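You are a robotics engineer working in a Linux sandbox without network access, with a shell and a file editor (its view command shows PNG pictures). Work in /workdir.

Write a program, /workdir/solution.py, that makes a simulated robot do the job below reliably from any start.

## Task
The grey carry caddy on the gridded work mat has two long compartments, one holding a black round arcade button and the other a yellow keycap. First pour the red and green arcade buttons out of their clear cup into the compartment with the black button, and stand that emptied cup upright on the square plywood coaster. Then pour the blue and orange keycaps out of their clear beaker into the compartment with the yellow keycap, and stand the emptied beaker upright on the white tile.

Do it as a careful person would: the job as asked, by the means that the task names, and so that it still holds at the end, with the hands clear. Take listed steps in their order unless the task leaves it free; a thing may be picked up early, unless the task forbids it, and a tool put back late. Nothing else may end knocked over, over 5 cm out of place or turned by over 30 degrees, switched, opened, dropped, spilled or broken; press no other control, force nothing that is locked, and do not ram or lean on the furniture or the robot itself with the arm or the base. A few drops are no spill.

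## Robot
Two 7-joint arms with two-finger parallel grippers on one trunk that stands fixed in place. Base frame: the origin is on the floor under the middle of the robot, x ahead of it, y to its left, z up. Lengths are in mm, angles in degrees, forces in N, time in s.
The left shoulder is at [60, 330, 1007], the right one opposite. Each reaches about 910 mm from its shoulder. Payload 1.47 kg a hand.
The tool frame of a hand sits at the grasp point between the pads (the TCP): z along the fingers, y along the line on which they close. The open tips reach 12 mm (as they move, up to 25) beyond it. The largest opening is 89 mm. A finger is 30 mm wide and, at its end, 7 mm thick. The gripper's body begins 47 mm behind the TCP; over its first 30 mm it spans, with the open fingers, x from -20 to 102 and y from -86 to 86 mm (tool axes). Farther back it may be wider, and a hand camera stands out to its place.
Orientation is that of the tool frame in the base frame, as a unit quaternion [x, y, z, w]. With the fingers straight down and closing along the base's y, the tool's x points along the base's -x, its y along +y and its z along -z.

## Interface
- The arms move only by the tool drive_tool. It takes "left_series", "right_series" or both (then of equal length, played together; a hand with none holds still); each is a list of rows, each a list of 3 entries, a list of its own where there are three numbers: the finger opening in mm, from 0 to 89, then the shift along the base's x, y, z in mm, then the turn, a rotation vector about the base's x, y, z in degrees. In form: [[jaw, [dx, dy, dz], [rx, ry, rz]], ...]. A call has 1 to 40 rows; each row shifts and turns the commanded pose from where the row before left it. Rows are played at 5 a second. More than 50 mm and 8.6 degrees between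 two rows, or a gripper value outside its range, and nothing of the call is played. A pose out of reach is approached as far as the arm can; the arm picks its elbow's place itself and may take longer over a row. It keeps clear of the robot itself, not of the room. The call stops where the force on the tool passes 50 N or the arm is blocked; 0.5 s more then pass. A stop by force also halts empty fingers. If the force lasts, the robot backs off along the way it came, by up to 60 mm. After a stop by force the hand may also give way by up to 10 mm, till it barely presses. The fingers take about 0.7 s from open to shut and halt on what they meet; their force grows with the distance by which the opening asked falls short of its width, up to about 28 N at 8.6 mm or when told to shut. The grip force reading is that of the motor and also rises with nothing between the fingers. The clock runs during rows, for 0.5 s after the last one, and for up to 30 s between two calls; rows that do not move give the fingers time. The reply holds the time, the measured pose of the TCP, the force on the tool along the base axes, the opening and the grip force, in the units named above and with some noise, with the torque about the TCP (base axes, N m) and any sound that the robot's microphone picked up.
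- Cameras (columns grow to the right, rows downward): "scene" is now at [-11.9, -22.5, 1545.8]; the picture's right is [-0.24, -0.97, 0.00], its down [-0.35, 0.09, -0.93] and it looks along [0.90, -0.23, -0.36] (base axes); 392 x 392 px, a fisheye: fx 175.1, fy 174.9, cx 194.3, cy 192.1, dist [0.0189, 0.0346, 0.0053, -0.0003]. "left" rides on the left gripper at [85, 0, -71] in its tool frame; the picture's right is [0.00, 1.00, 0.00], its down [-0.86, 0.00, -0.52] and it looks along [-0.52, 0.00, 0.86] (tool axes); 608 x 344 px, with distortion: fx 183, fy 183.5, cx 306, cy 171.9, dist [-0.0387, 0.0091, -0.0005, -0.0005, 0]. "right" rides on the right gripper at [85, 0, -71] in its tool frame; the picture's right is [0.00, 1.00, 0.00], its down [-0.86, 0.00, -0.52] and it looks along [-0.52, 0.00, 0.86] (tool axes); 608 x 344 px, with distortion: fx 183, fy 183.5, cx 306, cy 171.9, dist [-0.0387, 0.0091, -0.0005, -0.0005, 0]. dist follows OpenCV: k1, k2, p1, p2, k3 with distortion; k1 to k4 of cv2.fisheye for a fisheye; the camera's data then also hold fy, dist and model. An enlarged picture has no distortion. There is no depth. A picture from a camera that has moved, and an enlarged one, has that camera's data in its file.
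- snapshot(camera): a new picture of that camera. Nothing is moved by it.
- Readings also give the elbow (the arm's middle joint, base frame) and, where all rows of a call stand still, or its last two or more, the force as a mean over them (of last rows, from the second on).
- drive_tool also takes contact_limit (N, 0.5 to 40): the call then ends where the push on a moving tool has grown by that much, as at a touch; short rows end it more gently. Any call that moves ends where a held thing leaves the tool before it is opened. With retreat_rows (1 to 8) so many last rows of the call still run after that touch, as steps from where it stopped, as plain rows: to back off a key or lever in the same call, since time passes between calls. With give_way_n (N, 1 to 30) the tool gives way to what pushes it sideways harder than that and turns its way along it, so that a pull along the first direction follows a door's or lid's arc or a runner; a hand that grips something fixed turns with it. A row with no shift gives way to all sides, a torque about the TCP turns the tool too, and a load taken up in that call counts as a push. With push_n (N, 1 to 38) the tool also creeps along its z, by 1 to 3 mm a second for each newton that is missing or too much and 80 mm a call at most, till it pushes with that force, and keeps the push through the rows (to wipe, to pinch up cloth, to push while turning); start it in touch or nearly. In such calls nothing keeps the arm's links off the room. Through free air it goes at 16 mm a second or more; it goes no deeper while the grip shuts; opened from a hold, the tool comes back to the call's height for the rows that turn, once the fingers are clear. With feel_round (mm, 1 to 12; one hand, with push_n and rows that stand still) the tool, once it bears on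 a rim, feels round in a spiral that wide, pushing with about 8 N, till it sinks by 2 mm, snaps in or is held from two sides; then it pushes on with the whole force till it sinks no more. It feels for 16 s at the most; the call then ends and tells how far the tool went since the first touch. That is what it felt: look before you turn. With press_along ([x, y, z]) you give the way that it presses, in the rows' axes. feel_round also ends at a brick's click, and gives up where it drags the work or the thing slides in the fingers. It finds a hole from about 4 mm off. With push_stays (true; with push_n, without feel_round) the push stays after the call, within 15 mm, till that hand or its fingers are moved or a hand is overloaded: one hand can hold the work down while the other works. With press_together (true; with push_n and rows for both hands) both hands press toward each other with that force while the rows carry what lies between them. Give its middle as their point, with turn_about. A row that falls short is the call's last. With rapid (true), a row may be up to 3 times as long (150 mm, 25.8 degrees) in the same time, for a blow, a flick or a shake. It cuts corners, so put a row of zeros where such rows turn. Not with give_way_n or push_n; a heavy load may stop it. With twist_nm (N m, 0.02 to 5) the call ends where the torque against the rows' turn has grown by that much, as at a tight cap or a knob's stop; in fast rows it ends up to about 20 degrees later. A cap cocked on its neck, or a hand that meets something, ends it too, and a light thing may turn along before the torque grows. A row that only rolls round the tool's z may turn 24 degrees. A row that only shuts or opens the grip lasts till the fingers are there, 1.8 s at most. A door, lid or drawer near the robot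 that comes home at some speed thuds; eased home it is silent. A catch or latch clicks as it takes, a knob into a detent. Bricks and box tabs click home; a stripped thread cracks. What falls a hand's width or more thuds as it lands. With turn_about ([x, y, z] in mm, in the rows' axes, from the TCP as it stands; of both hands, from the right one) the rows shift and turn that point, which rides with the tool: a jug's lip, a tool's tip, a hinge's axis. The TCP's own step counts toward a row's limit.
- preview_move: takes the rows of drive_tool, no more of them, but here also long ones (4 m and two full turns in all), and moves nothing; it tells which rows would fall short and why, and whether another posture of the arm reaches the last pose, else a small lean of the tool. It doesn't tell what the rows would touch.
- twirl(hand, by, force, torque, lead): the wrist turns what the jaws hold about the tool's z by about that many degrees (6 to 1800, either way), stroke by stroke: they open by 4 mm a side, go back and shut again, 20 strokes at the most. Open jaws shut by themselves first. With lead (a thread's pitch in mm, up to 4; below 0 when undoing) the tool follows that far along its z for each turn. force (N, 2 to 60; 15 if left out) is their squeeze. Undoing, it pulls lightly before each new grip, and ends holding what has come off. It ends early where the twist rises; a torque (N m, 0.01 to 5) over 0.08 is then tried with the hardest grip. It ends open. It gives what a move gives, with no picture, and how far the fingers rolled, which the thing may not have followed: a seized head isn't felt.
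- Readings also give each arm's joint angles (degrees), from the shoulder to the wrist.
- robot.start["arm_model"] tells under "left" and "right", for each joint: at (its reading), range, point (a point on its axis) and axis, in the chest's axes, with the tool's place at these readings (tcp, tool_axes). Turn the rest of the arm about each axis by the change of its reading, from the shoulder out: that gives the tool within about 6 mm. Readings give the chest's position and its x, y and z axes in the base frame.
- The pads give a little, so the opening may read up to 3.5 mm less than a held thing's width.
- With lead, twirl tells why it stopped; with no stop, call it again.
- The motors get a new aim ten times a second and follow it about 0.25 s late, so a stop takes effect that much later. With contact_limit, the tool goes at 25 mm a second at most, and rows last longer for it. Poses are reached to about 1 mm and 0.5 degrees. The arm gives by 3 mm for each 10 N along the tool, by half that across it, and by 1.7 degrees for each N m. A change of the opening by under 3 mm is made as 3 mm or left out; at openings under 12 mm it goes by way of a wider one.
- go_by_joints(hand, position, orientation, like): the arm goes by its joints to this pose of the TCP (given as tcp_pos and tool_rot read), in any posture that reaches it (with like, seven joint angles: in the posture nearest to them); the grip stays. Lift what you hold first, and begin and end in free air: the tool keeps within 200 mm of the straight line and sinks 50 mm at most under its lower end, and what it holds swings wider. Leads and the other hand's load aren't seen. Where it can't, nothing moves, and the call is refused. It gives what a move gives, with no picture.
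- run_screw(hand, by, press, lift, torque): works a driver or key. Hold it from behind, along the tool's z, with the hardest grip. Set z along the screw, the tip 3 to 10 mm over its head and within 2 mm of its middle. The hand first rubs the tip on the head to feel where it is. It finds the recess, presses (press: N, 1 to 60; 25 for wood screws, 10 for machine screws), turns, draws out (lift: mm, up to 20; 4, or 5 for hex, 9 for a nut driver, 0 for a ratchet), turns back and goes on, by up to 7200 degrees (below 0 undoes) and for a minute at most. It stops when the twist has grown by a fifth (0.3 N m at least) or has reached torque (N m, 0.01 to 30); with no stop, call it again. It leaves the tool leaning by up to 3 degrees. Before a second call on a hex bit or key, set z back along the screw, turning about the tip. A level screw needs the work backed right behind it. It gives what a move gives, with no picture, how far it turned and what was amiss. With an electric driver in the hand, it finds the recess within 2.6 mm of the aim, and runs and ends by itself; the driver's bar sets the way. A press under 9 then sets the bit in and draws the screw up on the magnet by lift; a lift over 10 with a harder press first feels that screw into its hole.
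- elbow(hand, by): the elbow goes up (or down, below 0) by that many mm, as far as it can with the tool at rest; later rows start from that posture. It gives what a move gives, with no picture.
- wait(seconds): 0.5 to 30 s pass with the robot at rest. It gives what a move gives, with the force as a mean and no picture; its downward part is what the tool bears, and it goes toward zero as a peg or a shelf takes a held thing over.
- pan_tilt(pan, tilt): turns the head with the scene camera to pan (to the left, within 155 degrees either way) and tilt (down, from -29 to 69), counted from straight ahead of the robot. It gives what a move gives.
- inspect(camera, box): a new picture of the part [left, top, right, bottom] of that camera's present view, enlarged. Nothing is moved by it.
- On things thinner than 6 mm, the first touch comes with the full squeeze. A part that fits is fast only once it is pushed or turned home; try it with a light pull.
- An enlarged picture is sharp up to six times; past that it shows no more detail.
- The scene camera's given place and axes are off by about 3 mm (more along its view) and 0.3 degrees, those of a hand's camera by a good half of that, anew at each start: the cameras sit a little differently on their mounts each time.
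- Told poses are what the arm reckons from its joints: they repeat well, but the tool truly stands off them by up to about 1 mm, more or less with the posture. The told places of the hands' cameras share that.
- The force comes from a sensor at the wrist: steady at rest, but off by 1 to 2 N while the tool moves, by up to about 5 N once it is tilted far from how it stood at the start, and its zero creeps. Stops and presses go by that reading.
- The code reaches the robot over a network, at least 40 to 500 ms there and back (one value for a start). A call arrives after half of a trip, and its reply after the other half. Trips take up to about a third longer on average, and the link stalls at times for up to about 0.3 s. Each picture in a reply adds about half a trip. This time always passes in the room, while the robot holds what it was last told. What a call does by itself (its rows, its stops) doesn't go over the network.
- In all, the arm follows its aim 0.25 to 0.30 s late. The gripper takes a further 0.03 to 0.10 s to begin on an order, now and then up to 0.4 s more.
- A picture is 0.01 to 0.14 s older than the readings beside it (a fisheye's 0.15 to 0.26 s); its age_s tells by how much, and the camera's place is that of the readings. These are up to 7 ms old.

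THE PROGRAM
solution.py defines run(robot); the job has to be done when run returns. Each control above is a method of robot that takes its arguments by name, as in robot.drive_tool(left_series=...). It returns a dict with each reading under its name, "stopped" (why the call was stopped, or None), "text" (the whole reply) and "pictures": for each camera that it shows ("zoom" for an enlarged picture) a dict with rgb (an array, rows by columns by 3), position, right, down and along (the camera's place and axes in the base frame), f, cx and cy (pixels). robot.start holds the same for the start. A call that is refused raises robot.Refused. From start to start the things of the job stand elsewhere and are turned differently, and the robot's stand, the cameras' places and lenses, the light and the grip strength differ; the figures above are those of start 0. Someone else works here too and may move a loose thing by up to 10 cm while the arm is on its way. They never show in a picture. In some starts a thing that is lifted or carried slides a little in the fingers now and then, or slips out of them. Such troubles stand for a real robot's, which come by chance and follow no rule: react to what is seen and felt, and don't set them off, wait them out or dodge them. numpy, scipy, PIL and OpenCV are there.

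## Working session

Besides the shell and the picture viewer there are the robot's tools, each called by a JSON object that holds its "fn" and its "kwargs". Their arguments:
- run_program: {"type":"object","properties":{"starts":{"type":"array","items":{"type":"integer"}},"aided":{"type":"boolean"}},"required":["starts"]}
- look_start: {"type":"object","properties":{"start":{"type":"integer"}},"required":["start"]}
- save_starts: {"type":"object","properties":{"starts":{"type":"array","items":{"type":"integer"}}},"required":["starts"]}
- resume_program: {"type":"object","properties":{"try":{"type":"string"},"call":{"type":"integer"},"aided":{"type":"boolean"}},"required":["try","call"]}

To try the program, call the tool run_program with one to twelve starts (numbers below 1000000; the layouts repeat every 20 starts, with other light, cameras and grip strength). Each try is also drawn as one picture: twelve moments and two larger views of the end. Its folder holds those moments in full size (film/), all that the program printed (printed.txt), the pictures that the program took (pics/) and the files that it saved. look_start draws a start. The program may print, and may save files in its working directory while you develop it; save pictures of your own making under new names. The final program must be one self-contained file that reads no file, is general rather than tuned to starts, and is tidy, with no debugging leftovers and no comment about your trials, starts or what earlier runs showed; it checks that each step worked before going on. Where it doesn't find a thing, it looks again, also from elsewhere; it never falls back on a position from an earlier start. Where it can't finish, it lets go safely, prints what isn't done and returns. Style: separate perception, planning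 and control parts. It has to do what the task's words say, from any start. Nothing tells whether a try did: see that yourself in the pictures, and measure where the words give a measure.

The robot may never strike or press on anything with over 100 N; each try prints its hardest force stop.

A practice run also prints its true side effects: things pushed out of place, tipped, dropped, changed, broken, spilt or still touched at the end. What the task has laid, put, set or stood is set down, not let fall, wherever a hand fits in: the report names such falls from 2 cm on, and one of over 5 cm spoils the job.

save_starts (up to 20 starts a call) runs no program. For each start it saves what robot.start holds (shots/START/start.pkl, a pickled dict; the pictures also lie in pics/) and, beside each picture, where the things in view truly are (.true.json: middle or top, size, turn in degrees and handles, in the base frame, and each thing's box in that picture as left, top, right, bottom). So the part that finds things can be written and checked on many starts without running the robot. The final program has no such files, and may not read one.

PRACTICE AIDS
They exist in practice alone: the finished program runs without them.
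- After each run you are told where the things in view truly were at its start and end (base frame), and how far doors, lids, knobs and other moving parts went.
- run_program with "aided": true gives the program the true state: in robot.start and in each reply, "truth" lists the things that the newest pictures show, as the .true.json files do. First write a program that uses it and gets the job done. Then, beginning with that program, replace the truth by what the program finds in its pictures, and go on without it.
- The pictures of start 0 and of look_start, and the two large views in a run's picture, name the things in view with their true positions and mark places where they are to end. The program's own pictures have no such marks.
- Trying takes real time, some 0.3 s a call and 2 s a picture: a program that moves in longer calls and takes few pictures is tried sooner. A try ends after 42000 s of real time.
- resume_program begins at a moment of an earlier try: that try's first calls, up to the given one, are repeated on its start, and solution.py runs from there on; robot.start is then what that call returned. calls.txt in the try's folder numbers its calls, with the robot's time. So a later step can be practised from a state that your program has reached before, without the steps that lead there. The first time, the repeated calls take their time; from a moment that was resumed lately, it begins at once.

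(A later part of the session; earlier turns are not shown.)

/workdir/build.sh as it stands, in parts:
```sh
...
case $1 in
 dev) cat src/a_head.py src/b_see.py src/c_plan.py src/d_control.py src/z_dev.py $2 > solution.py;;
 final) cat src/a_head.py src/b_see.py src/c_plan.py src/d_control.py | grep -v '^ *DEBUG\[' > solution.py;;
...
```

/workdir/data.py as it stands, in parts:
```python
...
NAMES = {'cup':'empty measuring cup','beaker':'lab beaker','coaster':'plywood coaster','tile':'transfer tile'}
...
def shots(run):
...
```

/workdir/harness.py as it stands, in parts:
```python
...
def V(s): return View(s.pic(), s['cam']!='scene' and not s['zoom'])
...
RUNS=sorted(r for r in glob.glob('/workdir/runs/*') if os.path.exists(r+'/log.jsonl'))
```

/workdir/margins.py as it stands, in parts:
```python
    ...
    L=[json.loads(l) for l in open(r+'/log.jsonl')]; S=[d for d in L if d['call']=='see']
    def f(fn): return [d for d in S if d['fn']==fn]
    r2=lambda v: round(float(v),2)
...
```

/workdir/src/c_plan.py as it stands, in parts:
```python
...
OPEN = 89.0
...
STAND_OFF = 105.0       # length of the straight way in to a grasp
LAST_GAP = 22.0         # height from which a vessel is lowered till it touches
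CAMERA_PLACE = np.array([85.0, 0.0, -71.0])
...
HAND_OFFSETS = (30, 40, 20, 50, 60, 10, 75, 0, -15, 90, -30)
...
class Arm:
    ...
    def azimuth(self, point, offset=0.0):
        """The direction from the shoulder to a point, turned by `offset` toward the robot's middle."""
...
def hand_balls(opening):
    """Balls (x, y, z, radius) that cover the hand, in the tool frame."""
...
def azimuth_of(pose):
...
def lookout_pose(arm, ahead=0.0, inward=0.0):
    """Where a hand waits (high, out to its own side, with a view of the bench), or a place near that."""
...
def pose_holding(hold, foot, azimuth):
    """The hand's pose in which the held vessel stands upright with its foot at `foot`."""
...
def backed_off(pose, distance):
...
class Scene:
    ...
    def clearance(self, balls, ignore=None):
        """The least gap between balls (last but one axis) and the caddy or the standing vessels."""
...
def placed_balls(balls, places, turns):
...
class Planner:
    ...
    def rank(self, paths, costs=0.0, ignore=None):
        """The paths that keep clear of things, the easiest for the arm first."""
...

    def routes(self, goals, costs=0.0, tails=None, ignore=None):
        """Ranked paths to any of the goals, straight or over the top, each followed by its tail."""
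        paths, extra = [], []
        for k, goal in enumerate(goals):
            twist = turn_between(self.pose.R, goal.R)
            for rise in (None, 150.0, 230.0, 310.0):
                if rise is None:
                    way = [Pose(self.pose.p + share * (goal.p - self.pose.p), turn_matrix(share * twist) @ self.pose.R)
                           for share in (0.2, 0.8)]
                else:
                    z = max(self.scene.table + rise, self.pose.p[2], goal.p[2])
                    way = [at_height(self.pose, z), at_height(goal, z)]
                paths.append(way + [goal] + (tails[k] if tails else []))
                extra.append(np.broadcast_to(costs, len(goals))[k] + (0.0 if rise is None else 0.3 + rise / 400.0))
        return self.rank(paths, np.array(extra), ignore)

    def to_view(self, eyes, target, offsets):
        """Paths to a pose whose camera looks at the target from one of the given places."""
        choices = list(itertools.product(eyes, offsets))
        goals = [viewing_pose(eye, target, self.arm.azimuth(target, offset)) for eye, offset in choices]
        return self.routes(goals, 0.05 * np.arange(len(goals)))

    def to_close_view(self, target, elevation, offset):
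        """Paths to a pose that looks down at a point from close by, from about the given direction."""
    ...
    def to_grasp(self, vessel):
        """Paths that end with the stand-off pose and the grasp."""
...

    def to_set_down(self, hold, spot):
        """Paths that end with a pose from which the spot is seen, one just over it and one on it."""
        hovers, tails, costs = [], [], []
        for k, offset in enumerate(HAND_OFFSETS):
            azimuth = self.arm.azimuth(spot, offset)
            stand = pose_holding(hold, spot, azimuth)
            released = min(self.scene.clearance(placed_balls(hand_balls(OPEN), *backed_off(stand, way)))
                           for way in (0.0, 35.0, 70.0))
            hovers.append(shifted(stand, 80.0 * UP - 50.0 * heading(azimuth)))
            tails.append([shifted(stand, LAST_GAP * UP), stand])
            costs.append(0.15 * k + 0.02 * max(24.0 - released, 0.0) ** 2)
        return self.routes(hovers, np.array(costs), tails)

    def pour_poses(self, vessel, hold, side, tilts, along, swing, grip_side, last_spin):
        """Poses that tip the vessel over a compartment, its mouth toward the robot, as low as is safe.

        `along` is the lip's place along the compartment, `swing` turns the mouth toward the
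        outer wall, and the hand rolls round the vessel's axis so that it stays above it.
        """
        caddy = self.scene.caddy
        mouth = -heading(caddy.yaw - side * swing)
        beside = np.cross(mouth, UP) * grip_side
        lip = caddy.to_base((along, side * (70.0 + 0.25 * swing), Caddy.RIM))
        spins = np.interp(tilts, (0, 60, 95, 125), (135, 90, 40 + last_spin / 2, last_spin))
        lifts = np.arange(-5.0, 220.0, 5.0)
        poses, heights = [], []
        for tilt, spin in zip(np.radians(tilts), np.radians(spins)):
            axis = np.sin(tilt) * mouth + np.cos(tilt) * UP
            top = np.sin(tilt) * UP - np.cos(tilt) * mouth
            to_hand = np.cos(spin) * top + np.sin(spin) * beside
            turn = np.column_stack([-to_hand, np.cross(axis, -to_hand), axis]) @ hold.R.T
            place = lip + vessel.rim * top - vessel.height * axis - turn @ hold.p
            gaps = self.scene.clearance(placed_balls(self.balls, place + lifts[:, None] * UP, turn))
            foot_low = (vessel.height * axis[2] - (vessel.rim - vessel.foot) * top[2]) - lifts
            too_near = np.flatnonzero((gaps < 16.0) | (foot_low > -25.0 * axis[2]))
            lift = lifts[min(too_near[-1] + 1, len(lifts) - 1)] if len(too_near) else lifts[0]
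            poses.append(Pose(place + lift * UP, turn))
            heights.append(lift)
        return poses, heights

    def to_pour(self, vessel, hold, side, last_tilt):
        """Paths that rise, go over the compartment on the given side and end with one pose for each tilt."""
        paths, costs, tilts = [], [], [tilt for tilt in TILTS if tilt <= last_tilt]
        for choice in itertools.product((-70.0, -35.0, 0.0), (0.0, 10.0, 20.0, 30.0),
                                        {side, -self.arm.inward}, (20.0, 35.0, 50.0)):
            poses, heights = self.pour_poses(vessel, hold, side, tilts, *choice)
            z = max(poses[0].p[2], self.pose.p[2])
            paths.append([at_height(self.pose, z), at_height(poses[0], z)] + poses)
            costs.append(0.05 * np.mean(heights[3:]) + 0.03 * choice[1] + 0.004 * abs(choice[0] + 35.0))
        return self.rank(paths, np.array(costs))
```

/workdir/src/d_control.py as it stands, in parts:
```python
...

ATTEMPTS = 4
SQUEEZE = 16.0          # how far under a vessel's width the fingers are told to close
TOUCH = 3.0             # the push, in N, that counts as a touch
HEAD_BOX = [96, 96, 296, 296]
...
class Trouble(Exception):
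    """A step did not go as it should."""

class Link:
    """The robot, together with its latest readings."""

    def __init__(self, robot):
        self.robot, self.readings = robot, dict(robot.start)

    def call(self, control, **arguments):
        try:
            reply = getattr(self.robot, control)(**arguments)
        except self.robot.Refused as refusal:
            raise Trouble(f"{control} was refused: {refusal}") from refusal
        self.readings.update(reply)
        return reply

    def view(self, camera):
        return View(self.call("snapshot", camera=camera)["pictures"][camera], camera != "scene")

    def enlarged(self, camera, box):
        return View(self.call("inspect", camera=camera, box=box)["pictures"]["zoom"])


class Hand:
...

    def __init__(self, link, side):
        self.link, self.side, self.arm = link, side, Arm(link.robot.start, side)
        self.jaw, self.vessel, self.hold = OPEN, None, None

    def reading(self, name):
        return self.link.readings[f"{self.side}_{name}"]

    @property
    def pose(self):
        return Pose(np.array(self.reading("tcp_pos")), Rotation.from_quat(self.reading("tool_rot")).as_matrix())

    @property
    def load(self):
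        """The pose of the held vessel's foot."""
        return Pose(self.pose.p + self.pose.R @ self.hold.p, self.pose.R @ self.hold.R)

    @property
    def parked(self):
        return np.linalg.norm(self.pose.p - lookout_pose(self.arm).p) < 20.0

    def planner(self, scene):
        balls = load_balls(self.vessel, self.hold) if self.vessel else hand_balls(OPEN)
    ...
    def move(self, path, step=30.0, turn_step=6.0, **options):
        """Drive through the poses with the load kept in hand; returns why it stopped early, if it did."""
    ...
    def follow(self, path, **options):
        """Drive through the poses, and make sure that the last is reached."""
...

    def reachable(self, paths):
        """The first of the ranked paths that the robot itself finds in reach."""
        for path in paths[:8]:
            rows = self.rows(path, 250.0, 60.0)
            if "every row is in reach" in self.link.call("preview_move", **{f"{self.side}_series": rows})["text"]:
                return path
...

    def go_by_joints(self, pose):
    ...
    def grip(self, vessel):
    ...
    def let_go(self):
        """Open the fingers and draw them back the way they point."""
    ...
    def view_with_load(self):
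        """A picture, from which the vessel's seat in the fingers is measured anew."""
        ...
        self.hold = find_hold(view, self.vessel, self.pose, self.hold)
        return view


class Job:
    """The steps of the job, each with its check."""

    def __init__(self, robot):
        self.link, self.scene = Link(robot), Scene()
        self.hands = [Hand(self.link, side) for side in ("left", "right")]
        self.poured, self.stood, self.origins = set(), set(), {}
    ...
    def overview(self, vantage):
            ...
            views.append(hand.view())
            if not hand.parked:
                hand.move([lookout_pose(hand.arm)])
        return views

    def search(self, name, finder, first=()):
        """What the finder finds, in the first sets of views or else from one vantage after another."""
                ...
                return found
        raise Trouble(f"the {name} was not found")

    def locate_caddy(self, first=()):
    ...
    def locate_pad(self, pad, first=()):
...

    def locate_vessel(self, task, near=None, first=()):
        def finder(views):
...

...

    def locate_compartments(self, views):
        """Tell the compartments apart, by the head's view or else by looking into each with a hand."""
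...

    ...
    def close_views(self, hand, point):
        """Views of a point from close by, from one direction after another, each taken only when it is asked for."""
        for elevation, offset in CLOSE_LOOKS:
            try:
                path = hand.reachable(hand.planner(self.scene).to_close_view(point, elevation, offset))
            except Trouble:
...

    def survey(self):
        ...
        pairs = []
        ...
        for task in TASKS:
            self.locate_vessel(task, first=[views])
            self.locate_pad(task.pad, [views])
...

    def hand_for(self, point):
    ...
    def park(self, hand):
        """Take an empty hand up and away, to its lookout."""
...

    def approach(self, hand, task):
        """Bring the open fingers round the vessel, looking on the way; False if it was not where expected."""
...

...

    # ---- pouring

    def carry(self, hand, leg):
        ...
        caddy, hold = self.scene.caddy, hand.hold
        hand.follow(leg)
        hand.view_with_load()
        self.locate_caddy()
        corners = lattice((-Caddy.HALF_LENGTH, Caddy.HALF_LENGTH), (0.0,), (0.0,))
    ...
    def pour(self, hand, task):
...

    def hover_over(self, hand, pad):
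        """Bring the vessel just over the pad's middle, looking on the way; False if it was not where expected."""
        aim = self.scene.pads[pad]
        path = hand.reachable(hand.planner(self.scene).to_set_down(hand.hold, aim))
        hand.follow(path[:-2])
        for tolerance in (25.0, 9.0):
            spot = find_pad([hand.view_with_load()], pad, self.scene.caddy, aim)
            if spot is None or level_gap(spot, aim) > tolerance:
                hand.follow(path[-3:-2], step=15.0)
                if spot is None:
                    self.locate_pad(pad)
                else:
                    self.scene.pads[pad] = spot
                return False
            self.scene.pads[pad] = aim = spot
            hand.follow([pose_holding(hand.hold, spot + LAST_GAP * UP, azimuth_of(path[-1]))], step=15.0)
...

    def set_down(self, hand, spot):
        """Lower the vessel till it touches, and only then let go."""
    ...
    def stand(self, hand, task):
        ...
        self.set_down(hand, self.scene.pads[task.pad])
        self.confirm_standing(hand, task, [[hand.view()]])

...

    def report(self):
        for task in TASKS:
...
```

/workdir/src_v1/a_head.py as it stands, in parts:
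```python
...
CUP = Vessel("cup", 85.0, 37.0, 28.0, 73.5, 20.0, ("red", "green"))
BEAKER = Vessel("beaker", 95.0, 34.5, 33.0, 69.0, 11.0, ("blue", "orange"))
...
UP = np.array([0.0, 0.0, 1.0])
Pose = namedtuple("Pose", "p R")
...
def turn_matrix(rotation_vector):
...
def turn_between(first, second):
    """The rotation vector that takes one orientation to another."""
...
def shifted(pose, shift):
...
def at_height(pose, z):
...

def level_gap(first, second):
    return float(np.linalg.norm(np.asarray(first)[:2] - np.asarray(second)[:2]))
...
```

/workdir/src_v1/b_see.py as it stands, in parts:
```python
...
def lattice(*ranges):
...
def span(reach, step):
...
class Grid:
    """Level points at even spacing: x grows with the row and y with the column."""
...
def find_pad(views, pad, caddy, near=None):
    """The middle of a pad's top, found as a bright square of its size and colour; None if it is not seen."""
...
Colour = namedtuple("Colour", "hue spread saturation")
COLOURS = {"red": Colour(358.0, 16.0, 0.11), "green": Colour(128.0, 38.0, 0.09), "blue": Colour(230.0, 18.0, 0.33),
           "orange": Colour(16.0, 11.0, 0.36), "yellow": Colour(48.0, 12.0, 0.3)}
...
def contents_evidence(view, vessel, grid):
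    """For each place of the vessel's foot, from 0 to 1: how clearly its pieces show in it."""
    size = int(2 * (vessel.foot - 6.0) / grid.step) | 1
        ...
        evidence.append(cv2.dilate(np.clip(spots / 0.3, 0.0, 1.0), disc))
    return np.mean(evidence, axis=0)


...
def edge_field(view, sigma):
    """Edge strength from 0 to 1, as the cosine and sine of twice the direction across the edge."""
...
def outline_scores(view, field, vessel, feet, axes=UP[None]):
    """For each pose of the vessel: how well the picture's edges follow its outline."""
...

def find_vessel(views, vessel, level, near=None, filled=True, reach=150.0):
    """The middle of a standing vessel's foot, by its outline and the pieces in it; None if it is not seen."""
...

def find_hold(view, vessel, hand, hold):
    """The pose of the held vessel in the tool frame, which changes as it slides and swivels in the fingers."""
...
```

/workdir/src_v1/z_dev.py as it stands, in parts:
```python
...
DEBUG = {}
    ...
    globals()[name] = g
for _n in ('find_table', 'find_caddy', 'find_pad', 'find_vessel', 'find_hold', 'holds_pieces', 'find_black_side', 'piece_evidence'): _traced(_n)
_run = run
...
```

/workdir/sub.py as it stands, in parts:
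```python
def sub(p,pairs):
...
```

View /workdir/view/a.png

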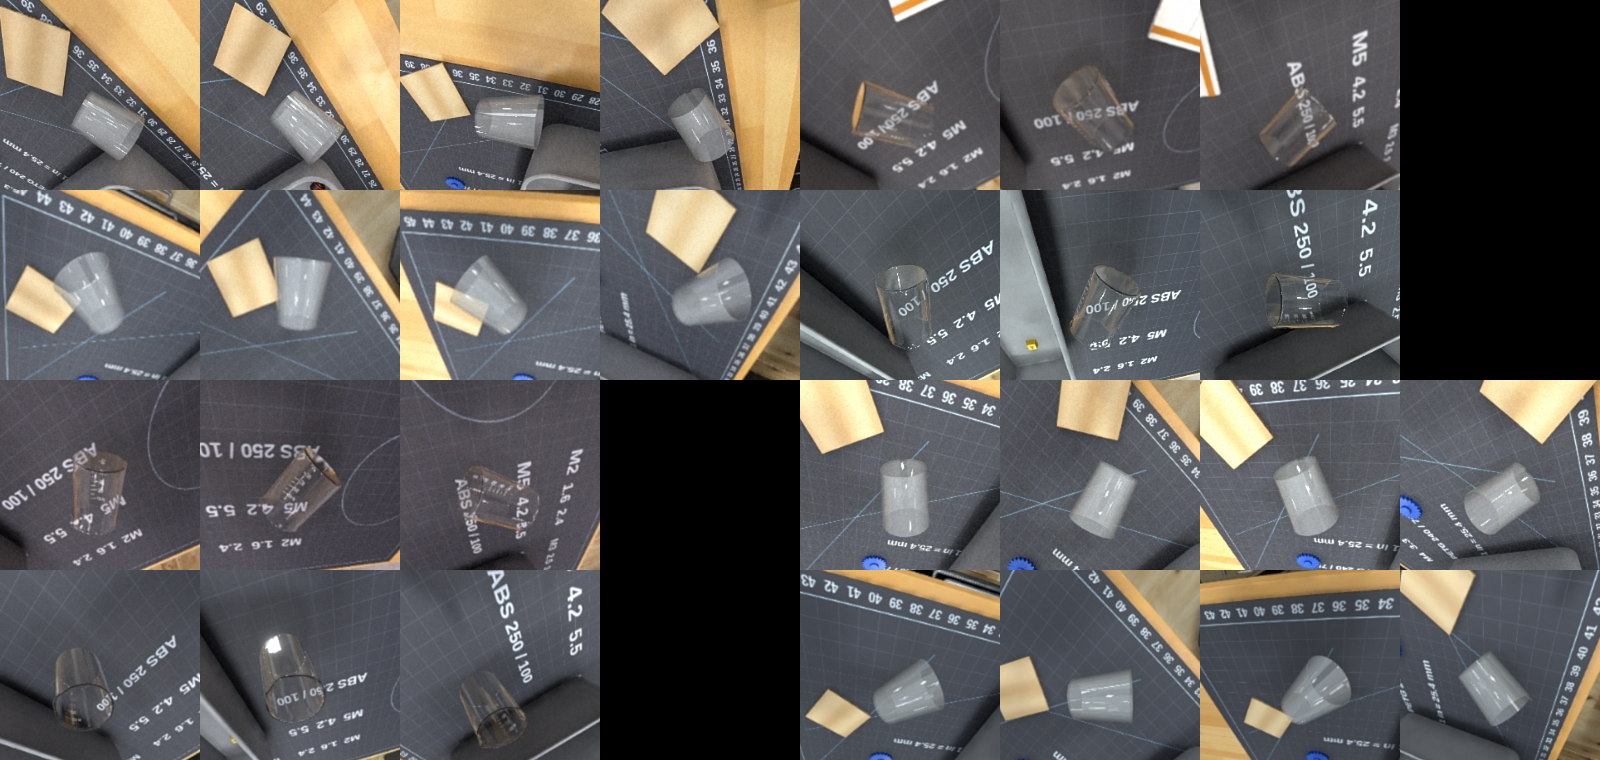

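```bash
cd /workdir && python3 - <<'EOF'
import sys; sys.path.insert(0,'/workdir')
from sub import sub
sub('a_head.py',[
("def level_gap(first, second):",'''def between(first, second, share):
    """The pose that lies a share of the way from one pose to another."""
    return Pose(first.p + share * (second.p - first.p), turn_matrix(share * turn_between(first.R, second.R)) @ first.R)


def level_gap(first, second):'''),
])
sub('b_see.py',[
('"blue": Colour(230.0, 18.0, 0.33)','"blue": Colour(230.0, 18.0, 0.27)'),
('"""For each place of the vessel\'s foot, from 0 to 1: how clearly its pieces show in it."""','"""For each of the vessel\'s pieces and each place of its foot, from 0 to 1: how clearly the piece shows in it."""'),
("""disc))
    return np.mean(evidence, axis=0)""","""disc).ravel())
    return evidence"""),
(("def find_vessel(","def find_hold("),'''def fit_standing(views, vessel, feet, preference=0.0):
    """The foot, at or near one of the given ones, whose outline fits the views best, and its score in each."""
    def scores(sigma):
        return np.array([outline_scores(view, edge_field(view, sigma), vessel, feet) for view in views])

    feet = feet[np.argmax(scores(1.5).mean(axis=0) + preference)] + lattice(span(8.0, 1.0), span(8.0, 1.0), span(4.0, 2.0))
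    fine = scores(0.8)
    best = fine.mean(axis=0).argmax()
    return feet[best], fine[:, best]


def find_filled(views, vessel, table, near=None):
    """The middle of a standing vessel's foot, by the pieces in it and its outline; None if it is not seen."""
    grid = Grid(table, 3.0, near, 150.0)
    feet = grid.points.reshape(-1, 3)
    pieces = np.array([contents_evidence(view, vessel, grid) for view in views])
    together = np.sqrt((pieces.mean(axis=0) + 0.02).prod(axis=0))
    likely = np.argsort(-together)[:600]
    foot, outline = fit_standing(views, vessel, feet[likely], 0.5 * together[likely])
    shown = pieces[..., np.linalg.norm(feet - foot, axis=1) < 12.0].max(axis=(0, 2)) > 0.4
    DEBUG['score'] = (round(float(pieces[..., np.linalg.norm(feet - foot, axis=1) < 12.0].max(axis=(0, 2)).min()), 2), round(float(outline.max()), 2))
    seen = (shown.all() and outline.max() > 0.2) or (shown.any() and near is not None and outline.max() > 0.33)
    return np.append(foot[:2], table) if seen else None


def find_standing(views, vessel, near, reach):
    """The middle of a standing vessel's foot, by its outline alone; None if it is not seen within the reach."""
    foot, outline = fit_standing(views, vessel, Grid(near[2], 3.0, near, reach).points.reshape(-1, 3))
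    DEBUG['score'] = (1.0, round(float(outline.mean()), 2)); DEBUG['each'] = outline.round(2)
    return foot if outline.mean() > 0.32 else None


'''),
])
sub('c_plan.py',[
(("    def routes(","    def to_view("),'''    def routes(self, goals, costs, tails=None, ignore=None, descents=(1.0,)):
        """Ranked paths to any of the goals, each followed by its tail.

        They go straight, or over the top and down at one of the given shares of the way, rather early than late.
        """
        paths, totals = [], []
        for goal, cost, tail in zip(goals, costs, tails or itertools.repeat([])):
            paths.append([between(self.pose, goal, share) for share in (0.25, 0.5, 0.75)] + [goal] + tail)
            totals.append(cost + 3.0 * np.mean(descents))
            for rise, share in itertools.product((150.0, 230.0, 310.0), descents):
                z, edge = max(self.scene.table + rise, self.pose.p[2], goal.p[2]), between(self.pose, goal, share)
                paths.append([at_height(self.pose, z), at_height(edge, z), at_height(edge, goal.p[2]), goal] + tail)
                totals.append(cost + 3.0 * share + 0.3 + rise / 400.0)
        return self.rank(paths, np.array(totals), ignore)

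'''),
(("    def to_set_down(","    def pour_poses("),'''    def to_set_down(self, hold, spot):
        """Paths that keep the vessel low where they can, and end with a pose just over the spot and one on it."""
        stands = [pose_holding(hold, spot, self.arm.azimuth(spot, offset)) for offset in HAND_OFFSETS]
        released = np.array([min(self.scene.clearance(placed_balls(hand_balls(OPEN), *backed_off(stand, way)))
                                 for way in (0.0, 35.0, 70.0)) for stand in stands])
        costs = 0.15 * np.arange(len(stands)) + 0.02 * np.maximum(24.0 - released, 0.0) ** 2
        return self.routes([shifted(stand, LAST_GAP * UP) for stand in stands], costs, [[stand] for stand in stands],
                           descents=(0.3, 0.45, 0.6, 0.8, 1.0))

'''),
("LAST_GAP = 22.0 ","LAST_GAP = 26.0 "),
("""            paths.append([at_height(self.pose, z), at_height(poses[0], z)] + poses)
            costs.append(0.05 * np.mean(heights[3:]) + 0.03 * choice[1] + 0.004 * abs(choice[0] + 35.0))
""","""            cost = 0.05 * np.mean(heights[3:]) + 0.03 * choice[1] + 0.004 * abs(choice[0] + 35.0)
            for share in (0.0, 0.3):
                paths.append([at_height(between(self.pose, poses[0], share), z), at_height(poses[0], z)] + poses)
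                costs.append(cost - share)
"""),
])
sub('d_control.py',[
("ATTEMPTS = 4\n","ATTEMPTS = 5\n"),
("TOUCH = 3.0 ","LEAST_DEPTH = 6.0       # a vessel held nearer to its rim than this is put down and gripped anew\nTOUCH = 3.0 "),
("class Link:",'''class Lost(Trouble):
    """A thing was not seen from anywhere."""


class Link:'''),
("""    @property
    def parked(self):""","""    @property
    def loose(self):
        \"\"\"Whether the vessel has slid so far that the fingers hold it only by its rim.\"\"\"
        return self.vessel.height + self.hold.p @ self.hold.R[:, 2] < LEAST_DEPTH

    @property
    def parked(self):"""),
('raise Trouble(f"the {name} was not found")','raise Lost(f"the {name} was not found")'),
(("    def locate_vessel(","    def locate_compartments("),'''    def locate_filled(self, vessel, first=()):
        table = self.scene.table
        self.scene.vessels[vessel] = self.search(vessel.name, lambda views: find_filled(views, vessel, table), first)

'''),
("self.locate_vessel(task, first=[views])","self.locate_filled(task.vessel, [views])"),
(("    def approach(","    # ---- pouring"),'''    def approach(self, hand, vessel):
        """Bring the open fingers round the vessel, looking on the way; False if it was not where expected."""
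        aim = self.scene.vessels[vessel]
        path = hand.reachable(hand.planner(self.scene).to_grasp(vessel))
        hand.follow(path[:-1])
        grasp = path[-1]
        for way, tolerance in ((STAND_OFF, 25.0), (55.0, 9.0), (0.0, 9.0)):
            if way < STAND_OFF:
                hand.feel_way([backed_off(grasp, way)])
            foot = find_filled([hand.view()], vessel, self.scene.table, aim)
            if foot is None:
                raise Trouble(f"the {vessel.name} is not where it was")
            self.scene.vessels[vessel] = foot
            if level_gap(foot, aim) > tolerance:
                hand.follow([backed_off(grasp, STAND_OFF)], step=15.0)
                return False
            grasp, aim = shifted(grasp, foot - aim), foot
        return True

    def approach_again(self, hand, task):
        """Bring the open fingers round a vessel that has left them, after a look at it from all sides."""
        scene, vessel = self.scene, task.vessel
        for place in (scene.vessels[vessel], self.origins[vessel], scene.pads[task.pad]):
            foot = find_standing(list(self.close_views(hand, place)), vessel, place, 140.0)
            if foot is not None:
                scene.vessels[vessel] = foot
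                self.park(hand)
                path = hand.reachable(hand.planner(scene).to_grasp(vessel))
                hand.follow(path[:-1])
                hand.feel_way(path[-1:])
                return
        raise Lost(f"the {vessel.name} is not seen standing upright anywhere")

    def pick_up(self, hand, task):
        vessel = task.vessel
        if vessel in self.origins:
            self.approach_again(hand, task)
        elif not any(self.approach(hand, vessel) for _ in range(ATTEMPTS)):
            raise Trouble(f"the {vessel.name} could not be reached")
        hand.grip(vessel)
        self.origins[vessel] = self.scene.vessels.pop(vessel)
        hand.follow([shifted(hand.pose, 40.0 * UP)], step=10.0)
        hand.check_hold()

'''),
("""    def reachable(self, paths):""","""    def feel_way(self, path):
        \"\"\"Drive slowly through the poses, where nothing ought to be touched.\"\"\"
        self.follow(path, step=8.0, contact_limit=TOUCH + 2.0)

    def reachable(self, paths):"""),
("""        return view


class Job:""","""        return view

    def check_hold(self):
        self.view_with_load()
        if self.loose:
            raise Trouble(f"the {self.vessel.name} has slid too far in the fingers")


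class Job:"""),
("""        hand.follow(leg)
        hand.view_with_load()
""","""        hand.follow(leg)
        hand.check_hold()
"""),
(("    def hover_over(","    def set_down("),'''    def hover_over(self, hand, pad):
        """Bring the vessel just over the pad's middle; False if the pad was not where expected."""
        aim = self.scene.pads[pad]
        path = hand.reachable(hand.planner(self.scene).to_set_down(hand.hold, aim))
        hand.follow(path[:-1])
        spot = find_pad([hand.view_with_load()], pad, self.scene.caddy, aim)
        if spot is None or level_gap(spot, aim) > 15.0:
            hand.follow([backed_off(hand.pose, 70.0)], step=15.0)
            self.locate_pad(pad, [[hand.view_with_load()]])
            return False
        self.scene.pads[pad] = spot
        hand.follow([pose_holding(hand.hold, spot + LAST_GAP * UP, azimuth_of(path[-1]))], step=15.0)
        return True

'''),
(("        self.confirm_standing(hand, task, [[hand.view()]])","    def report("),'''        self.confirm_standing(hand, task, [hand.view()])

    def confirm_standing(self, hand, task, first=()):
        """Make sure that the vessel is seen upright and wholly on its pad."""
        scene, vessel, pad = self.scene, task.vessel, task.pad
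        self.stood.discard(task)
        for view in itertools.chain(first, self.close_views(hand, scene.pads[pad])):
            spot = find_pad([view], pad, scene.caddy, scene.pads[pad])
            if spot is not None:
                scene.pads[pad] = spot
            foot = find_standing([view], vessel, scene.pads[pad], 30.0)
            if foot is not None and level_gap(foot, scene.pads[pad]) < pad.side / 2 - vessel.foot:
                scene.vessels[vessel] = foot
                self.stood.add(task)
                return
        raise Trouble(f"the {vessel.name} is not seen standing on the {pad.name}")

    # ---- the whole job

    def advance(self, hand, task):
        """Take the steps of a task that are still to be taken."""
        if task in self.stood:
            self.confirm_standing(hand, task)
        else:
            if not hand.vessel:
                self.pick_up(hand, task)
            if task not in self.poured:
                self.pour(hand, task)
            self.stand(hand, task)
        self.park(hand)

    def recover(self, hand, task):
        """After a trouble: get the hand clear, and look again at what may have changed."""
        if hand.vessel and not hand.loose:
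            hand.move([shifted(hand.pose, 30.0 * UP)], step=15.0)
        else:
            if task.vessel not in self.scene.vessels:
                self.scene.vessels[task.vessel] = np.append(hand.load.p[:2], self.scene.table)
            self.withdraw(hand)
        self.locate_caddy()
        if task.vessel not in self.origins:
            self.locate_filled(task.vessel)

    def do(self, task):
        """Do a task or, if it is done already, make sure that its vessel still stands."""
        hand = self.hand_for(self.scene.vessels[task.vessel])
        for attempt in range(1, ATTEMPTS + 1):
            try:
                if attempt > 1:
                    self.recover(hand, task)
                return self.advance(hand, task)
            except Trouble as trouble:
                if attempt == ATTEMPTS or isinstance(trouble, Lost):
                    raise
                print(f"Trying again, because {trouble}.")

    def withdraw(self, hand):
        """Put back what the hand still holds, and take the hand away."""
        if hand.vessel:
            spot = self.origins[hand.vessel]
            self.scene.vessels.pop(hand.vessel, None)
            hand.follow(hand.reachable(hand.planner(self.scene).to_set_down(hand.hold, spot))[:-1])
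            self.set_down(hand, spot)
        elif not hand.parked:
            hand.let_go()
        self.park(hand)

'''),
("""            if task.vessel not in self.scene.vessels:
""","""            if not hand.vessel and task.vessel not in self.scene.vessels:
"""),
("            self.scene.vessels.pop(hand.vessel, None)\n",""),
("to_close_view(point, elevation, offset)","to_close_view(point + 35.0 * UP, elevation, offset)"),
('"""Views of a point from close by,','"""Views of what stands at a point, from close by,'),
("""        if not hand.parked:
            hand.move([at_height(hand.pose, max(hand.pose.p[2], self.scene.table + 330.0))])
            hand.go_by_joints(lookout_pose(hand.arm))
""","""        if not hand.parked:
            lookout = lookout_pose(hand.arm)
            hand.move([at_height(hand.pose, max(hand.pose.p[2], lookout.p[2] - 60.0))])
            hand.go_by_joints(lookout)
"""),
])
sub('z_dev.py',[("'find_vessel',","'find_filled', 'find_standing',")])
EOF
sed -i "s/def f(fn): return \[d for d in S if d\['fn'\]==fn\]/def f(fn): return [d for d in S if d['fn']==fn or fn=='find_vessel' and d['fn'] in ('find_filled','find_standing')]/" margins.py
./build.sh dev && cat > /tmp/t12.py <<'EOF'
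import sys; sys.path.insert(0,'/workdir')
from harness import *
np.set_printoptions(precision=2)
def layout(r):
    s=int(r.split('start')[1])%20; T={}
    for c in('left','right','scene'):
        for t in json.load(open(f'/workdir/shots/{s}/pics/000_{c}.true.json'))['things']: T[t['name']]=t
    return T
rng=np.random.default_rng(0); A=[];B=[];C=[]
for r in RUNS:
    S=shots(r); T=layout(r); vs=[V(s) for s in S if 'survey' in s['stack']][:5]
    for v,cam in ((CUP,'right'),(BEAKER,'left')):
        t=np.array([*T[NAMES[v.name]]['centre'][:2],813.])
        if len(vs)==5:
            for w in (vs,[vs[1],vs[3],vs[4]]):
                p=find_filled(w,v,813.); A.append((999 if p is None else level_gap(p,t),*DEBUG['score']))
                if A[-1][0]>8: print('survey',r,v.name,A[-1])
        for s in [s for s in S if s['stack'] and s['stack'][-3:-2]==['approach'] and s['cam']==cam][:3]:
            if r[14:17]=='011': continue
            p=find_filled([V(s)],v,813.,t+rng.normal(0,8,3)*[1,1,0]); B.append((999 if p is None else level_gap(p,t),*DEBUG['score']))
            if B[-1][0]>8: print('approach',r,v.name,s['n'],B[-1])
        cs=[s for s in S if 'close_views' in s['stack'] and s['cam']==cam]
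        if cs:
            tt=cs[-1]['T'][NAMES[v.name]][0]; c=np.array([*tt['centre'][:2],813.]); t0=time.time()
            p=find_standing([V(s) for s in cs],v,c+[20,-15,0],140.); print(r[14:],v.name,'tilt',tt['tilt'],None if p is None else p-c,DEBUG,round(time.time()-t0,1))
for X in (A,B): print(len(X),np.percentile(X,[0,5,50,95,100],axis=0).T)
EOF
python3 /tmp/t12.py
```

```text
survey /workdir/runs/010_start32 beaker (8.246211251235321, 1.0, 0.27)
013_start40 cup tilt 85 None {'score': (1.0, 0.18), 'each': array([0.09, 0.19, 0.19, 0.24], dtype=float32)} 0.8
013_start40 beaker tilt 89 None {'score': (1.0, 0.17), 'each': array([0.13, 0.21, 0.19], dtype=float32)} 0.7
013_start44 cup tilt 85 None {'score': (1.0, 0.14), 'each': array([ 0.21, -0.05,  0.13,  0.26], dtype=float32)} 0.9
013_start44 beaker tilt 89 None {'score': (1.0, 0.17), 'each': array([0.21, 0.2 , 0.1 ], dtype=float32)} 0.7
013_start48 beaker tilt 89 None {'score': (1.0, 0.11), 'each': array([0.15, 0.11, 0.08], dtype=float32)} 0.6
013_start50 cup tilt 85 None {'score': (1.0, 0.2), 'each': array([0.13, 0.46, 0.13, 0.09], dtype=float32)} 0.8
013_start50 beaker tilt 0 [-1.  0.  0.] {'score': (1.0, 0.46), 'each': array([0.51, 0.41, 0.45], dtype=float32)} 0.6
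013_start52 cup tilt 85 None {'score': (1.0, 0.17), 'each': array([ 0.16,  0.3 ,  0.24, -0.  ], dtype=float32)} 0.7
112 [[0.   1.   2.24 5.94 8.25]
 [1.   1.   1.   1.   1.  ]
 [0.25 0.29 0.45 0.6  0.66]]
126 [[0.13 0.46 2.18 5.41 6.83]
 [0.95 1.   1.   1.   1.  ]
 [0.3  0.37 0.48 0.58 0.61]]
```

```bash
cd /workdir && ls && wc -l src/*.py && cat build.sh && cat src/a_head.py
```

```text
__pycache__
build.sh
data.py
devlib.py
harness.py
margins.py
mont.py
pics
runs
shots
showlog.py
sl.sh
solution.py
src
src_v1
start0
sub.py
view
  115 src/a_head.py
  373 src/b_see.py
  289 src/c_plan.py
  472 src/d_control.py
   25 src/fault_a.py
   26 src/fault_b.py
   22 src/fault_c.py
   17 src/stub.py
   45 src/z_dev.py
 1384 total
#!/bin/bash
# build.sh dev|final [fault file]
cd /workdir
case $1 in
 dev) cat src/a_head.py src/b_see.py src/c_plan.py src/d_control.py src/z_dev.py $2 > solution.py;;
 final) cat src/a_head.py src/b_see.py src/c_plan.py src/d_control.py | grep -v '^ *DEBUG\[' > solution.py;;
esac
python3 -c "import solution"
"""Pour two clear vessels into their compartments of a caddy and stand each on its pad.

The file has four parts: the things of the job, perception (pictures to places),
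planning (places to paths) and control (driving the robot and checking each step).
Lengths are in mm and angles in degrees, in the base frame unless said otherwise.
"""

import itertools
from collections import namedtuple

import cv2
import numpy as np
from scipy.spatial.transform import Rotation

# ======================================================================================
# The things of the job, and common geometry
# ======================================================================================

Vessel = namedtuple("Vessel", "name height rim foot width piece_height contents")
Pad = namedtuple("Pad", "name side thickness colour")
Task = namedtuple("Task", "vessel marker pad")

CUP = Vessel("cup", 85.0, 37.0, 28.0, 73.5, 20.0, ("red", "green"))
BEAKER = Vessel("beaker", 95.0, 34.5, 33.0, 69.0, 11.0, ("blue", "orange"))
COASTER = Pad("coaster", 90.0, 5.0, "wood")
TILE = Pad("tile", 100.0, 7.0, "white")
TASKS = (Task(CUP, "black", COASTER), Task(BEAKER, "yellow", TILE))

UP = np.array([0.0, 0.0, 1.0])
Pose = namedtuple("Pose", "p R")


def unit(vector):
    return vector / np.linalg.norm(vector, axis=-1, keepdims=True)


def heading(azimuth):
    """The level direction that lies `azimuth` to the left of straight ahead."""
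    return np.array([np.cos(np.radians(azimuth)), np.sin(np.radians(azimuth)), 0.0])


def turn_matrix(rotation_vector):
    return Rotation.from_rotvec(rotation_vector, degrees=True).as_matrix()


def turn_between(first, second):
    """The rotation vector that takes one orientation to another."""
    return Rotation.from_matrix(second @ first.T).as_rotvec(degrees=True)


def shifted(pose, shift):
    return Pose(pose.p + shift, pose.R)


def at_height(pose, z):
    return Pose(np.array([pose.p[0], pose.p[1], z]), pose.R)


def between(first, second, share):
    """The pose that lies a share of the way from one pose to another."""
    return Pose(first.p + share * (second.p - first.p), turn_matrix(share * turn_between(first.R, second.R)) @ first.R)


def level_gap(first, second):
    return float(np.linalg.norm(np.asarray(first)[:2] - np.asarray(second)[:2]))


class Caddy:
    """The caddy's place and shape. Its own x runs along the divider, its z up from its base."""

    HALF_LENGTH, HALF_WIDTH, CORNER, BEAD = 176.0, 126.0, 36.0, 4.0
    FLOOR, RIM, TOP = 4.0, 118.0, 210.0
    HANDLE_HALF_LENGTH, DIVIDER_HALF_WIDTH = 100.0, 6.0

    def __init__(self, centre, yaw):
        self.centre = np.asarray(centre, float)
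        self.yaw = (yaw + 90.0) % 180.0 - 90.0
        self.axes = turn_matrix(self.yaw * UP)

    def to_base(self, points):
        return self.centre + np.asarray(points, float) @ self.axes.T

    def to_own(self, points):
        return (points - self.centre) @ self.axes

    @classmethod
    def beyond_rim(cls, own):
        """Level distance from the rim's middle line, below zero on its inner side."""
        over = np.abs(own[..., :2]) - (cls.HALF_LENGTH - cls.CORNER, cls.HALF_WIDTH - cls.CORNER)
        outside = np.linalg.norm(np.maximum(over, 0.0), axis=-1)
        return outside + np.minimum(over.max(axis=-1), 0.0) - cls.CORNER

    def distance(self, points):
        """Distance of points from the caddy's walls and divider."""
        own = self.to_own(points)
        x, y, z = np.abs(own[..., 0]), np.abs(own[..., 1]), own[..., 2]
        wall = np.hypot(np.maximum(np.abs(self.beyond_rim(own)) - self.BEAD, 0.0), np.maximum(z - self.RIM, 0.0))
        slope = (self.TOP - self.RIM) / (self.HALF_LENGTH - self.HANDLE_HALF_LENGTH)
        off_slope = (z - self.RIM + slope * (x - self.HALF_LENGTH)) / np.hypot(1.0, slope)
        off_plate = np.maximum(np.maximum(off_slope, z - self.TOP), x - self.HALF_LENGTH)
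        divider = np.hypot(np.maximum(y - self.DIVIDER_HALF_WIDTH, 0.0), np.maximum(off_plate, 0.0))
        return np.minimum(wall, divider)


def vessel_rings(vessel, count=16, levels=(0.0, 0.33, 0.66, 1.0)):
    """Points on the vessel's wall, about the middle of its foot with z along its axis."""
    angle = np.linspace(0.0, 2 * np.pi, count, endpoint=False)
    rings = []
    for level in levels:
        radius = vessel.foot + level * (vessel.rim - vessel.foot)
        rings.append(np.column_stack([radius * np.cos(angle), radius * np.sin(angle),
                                      np.full(count, level * vessel.height)]))
    return np.vstack(rings)
```

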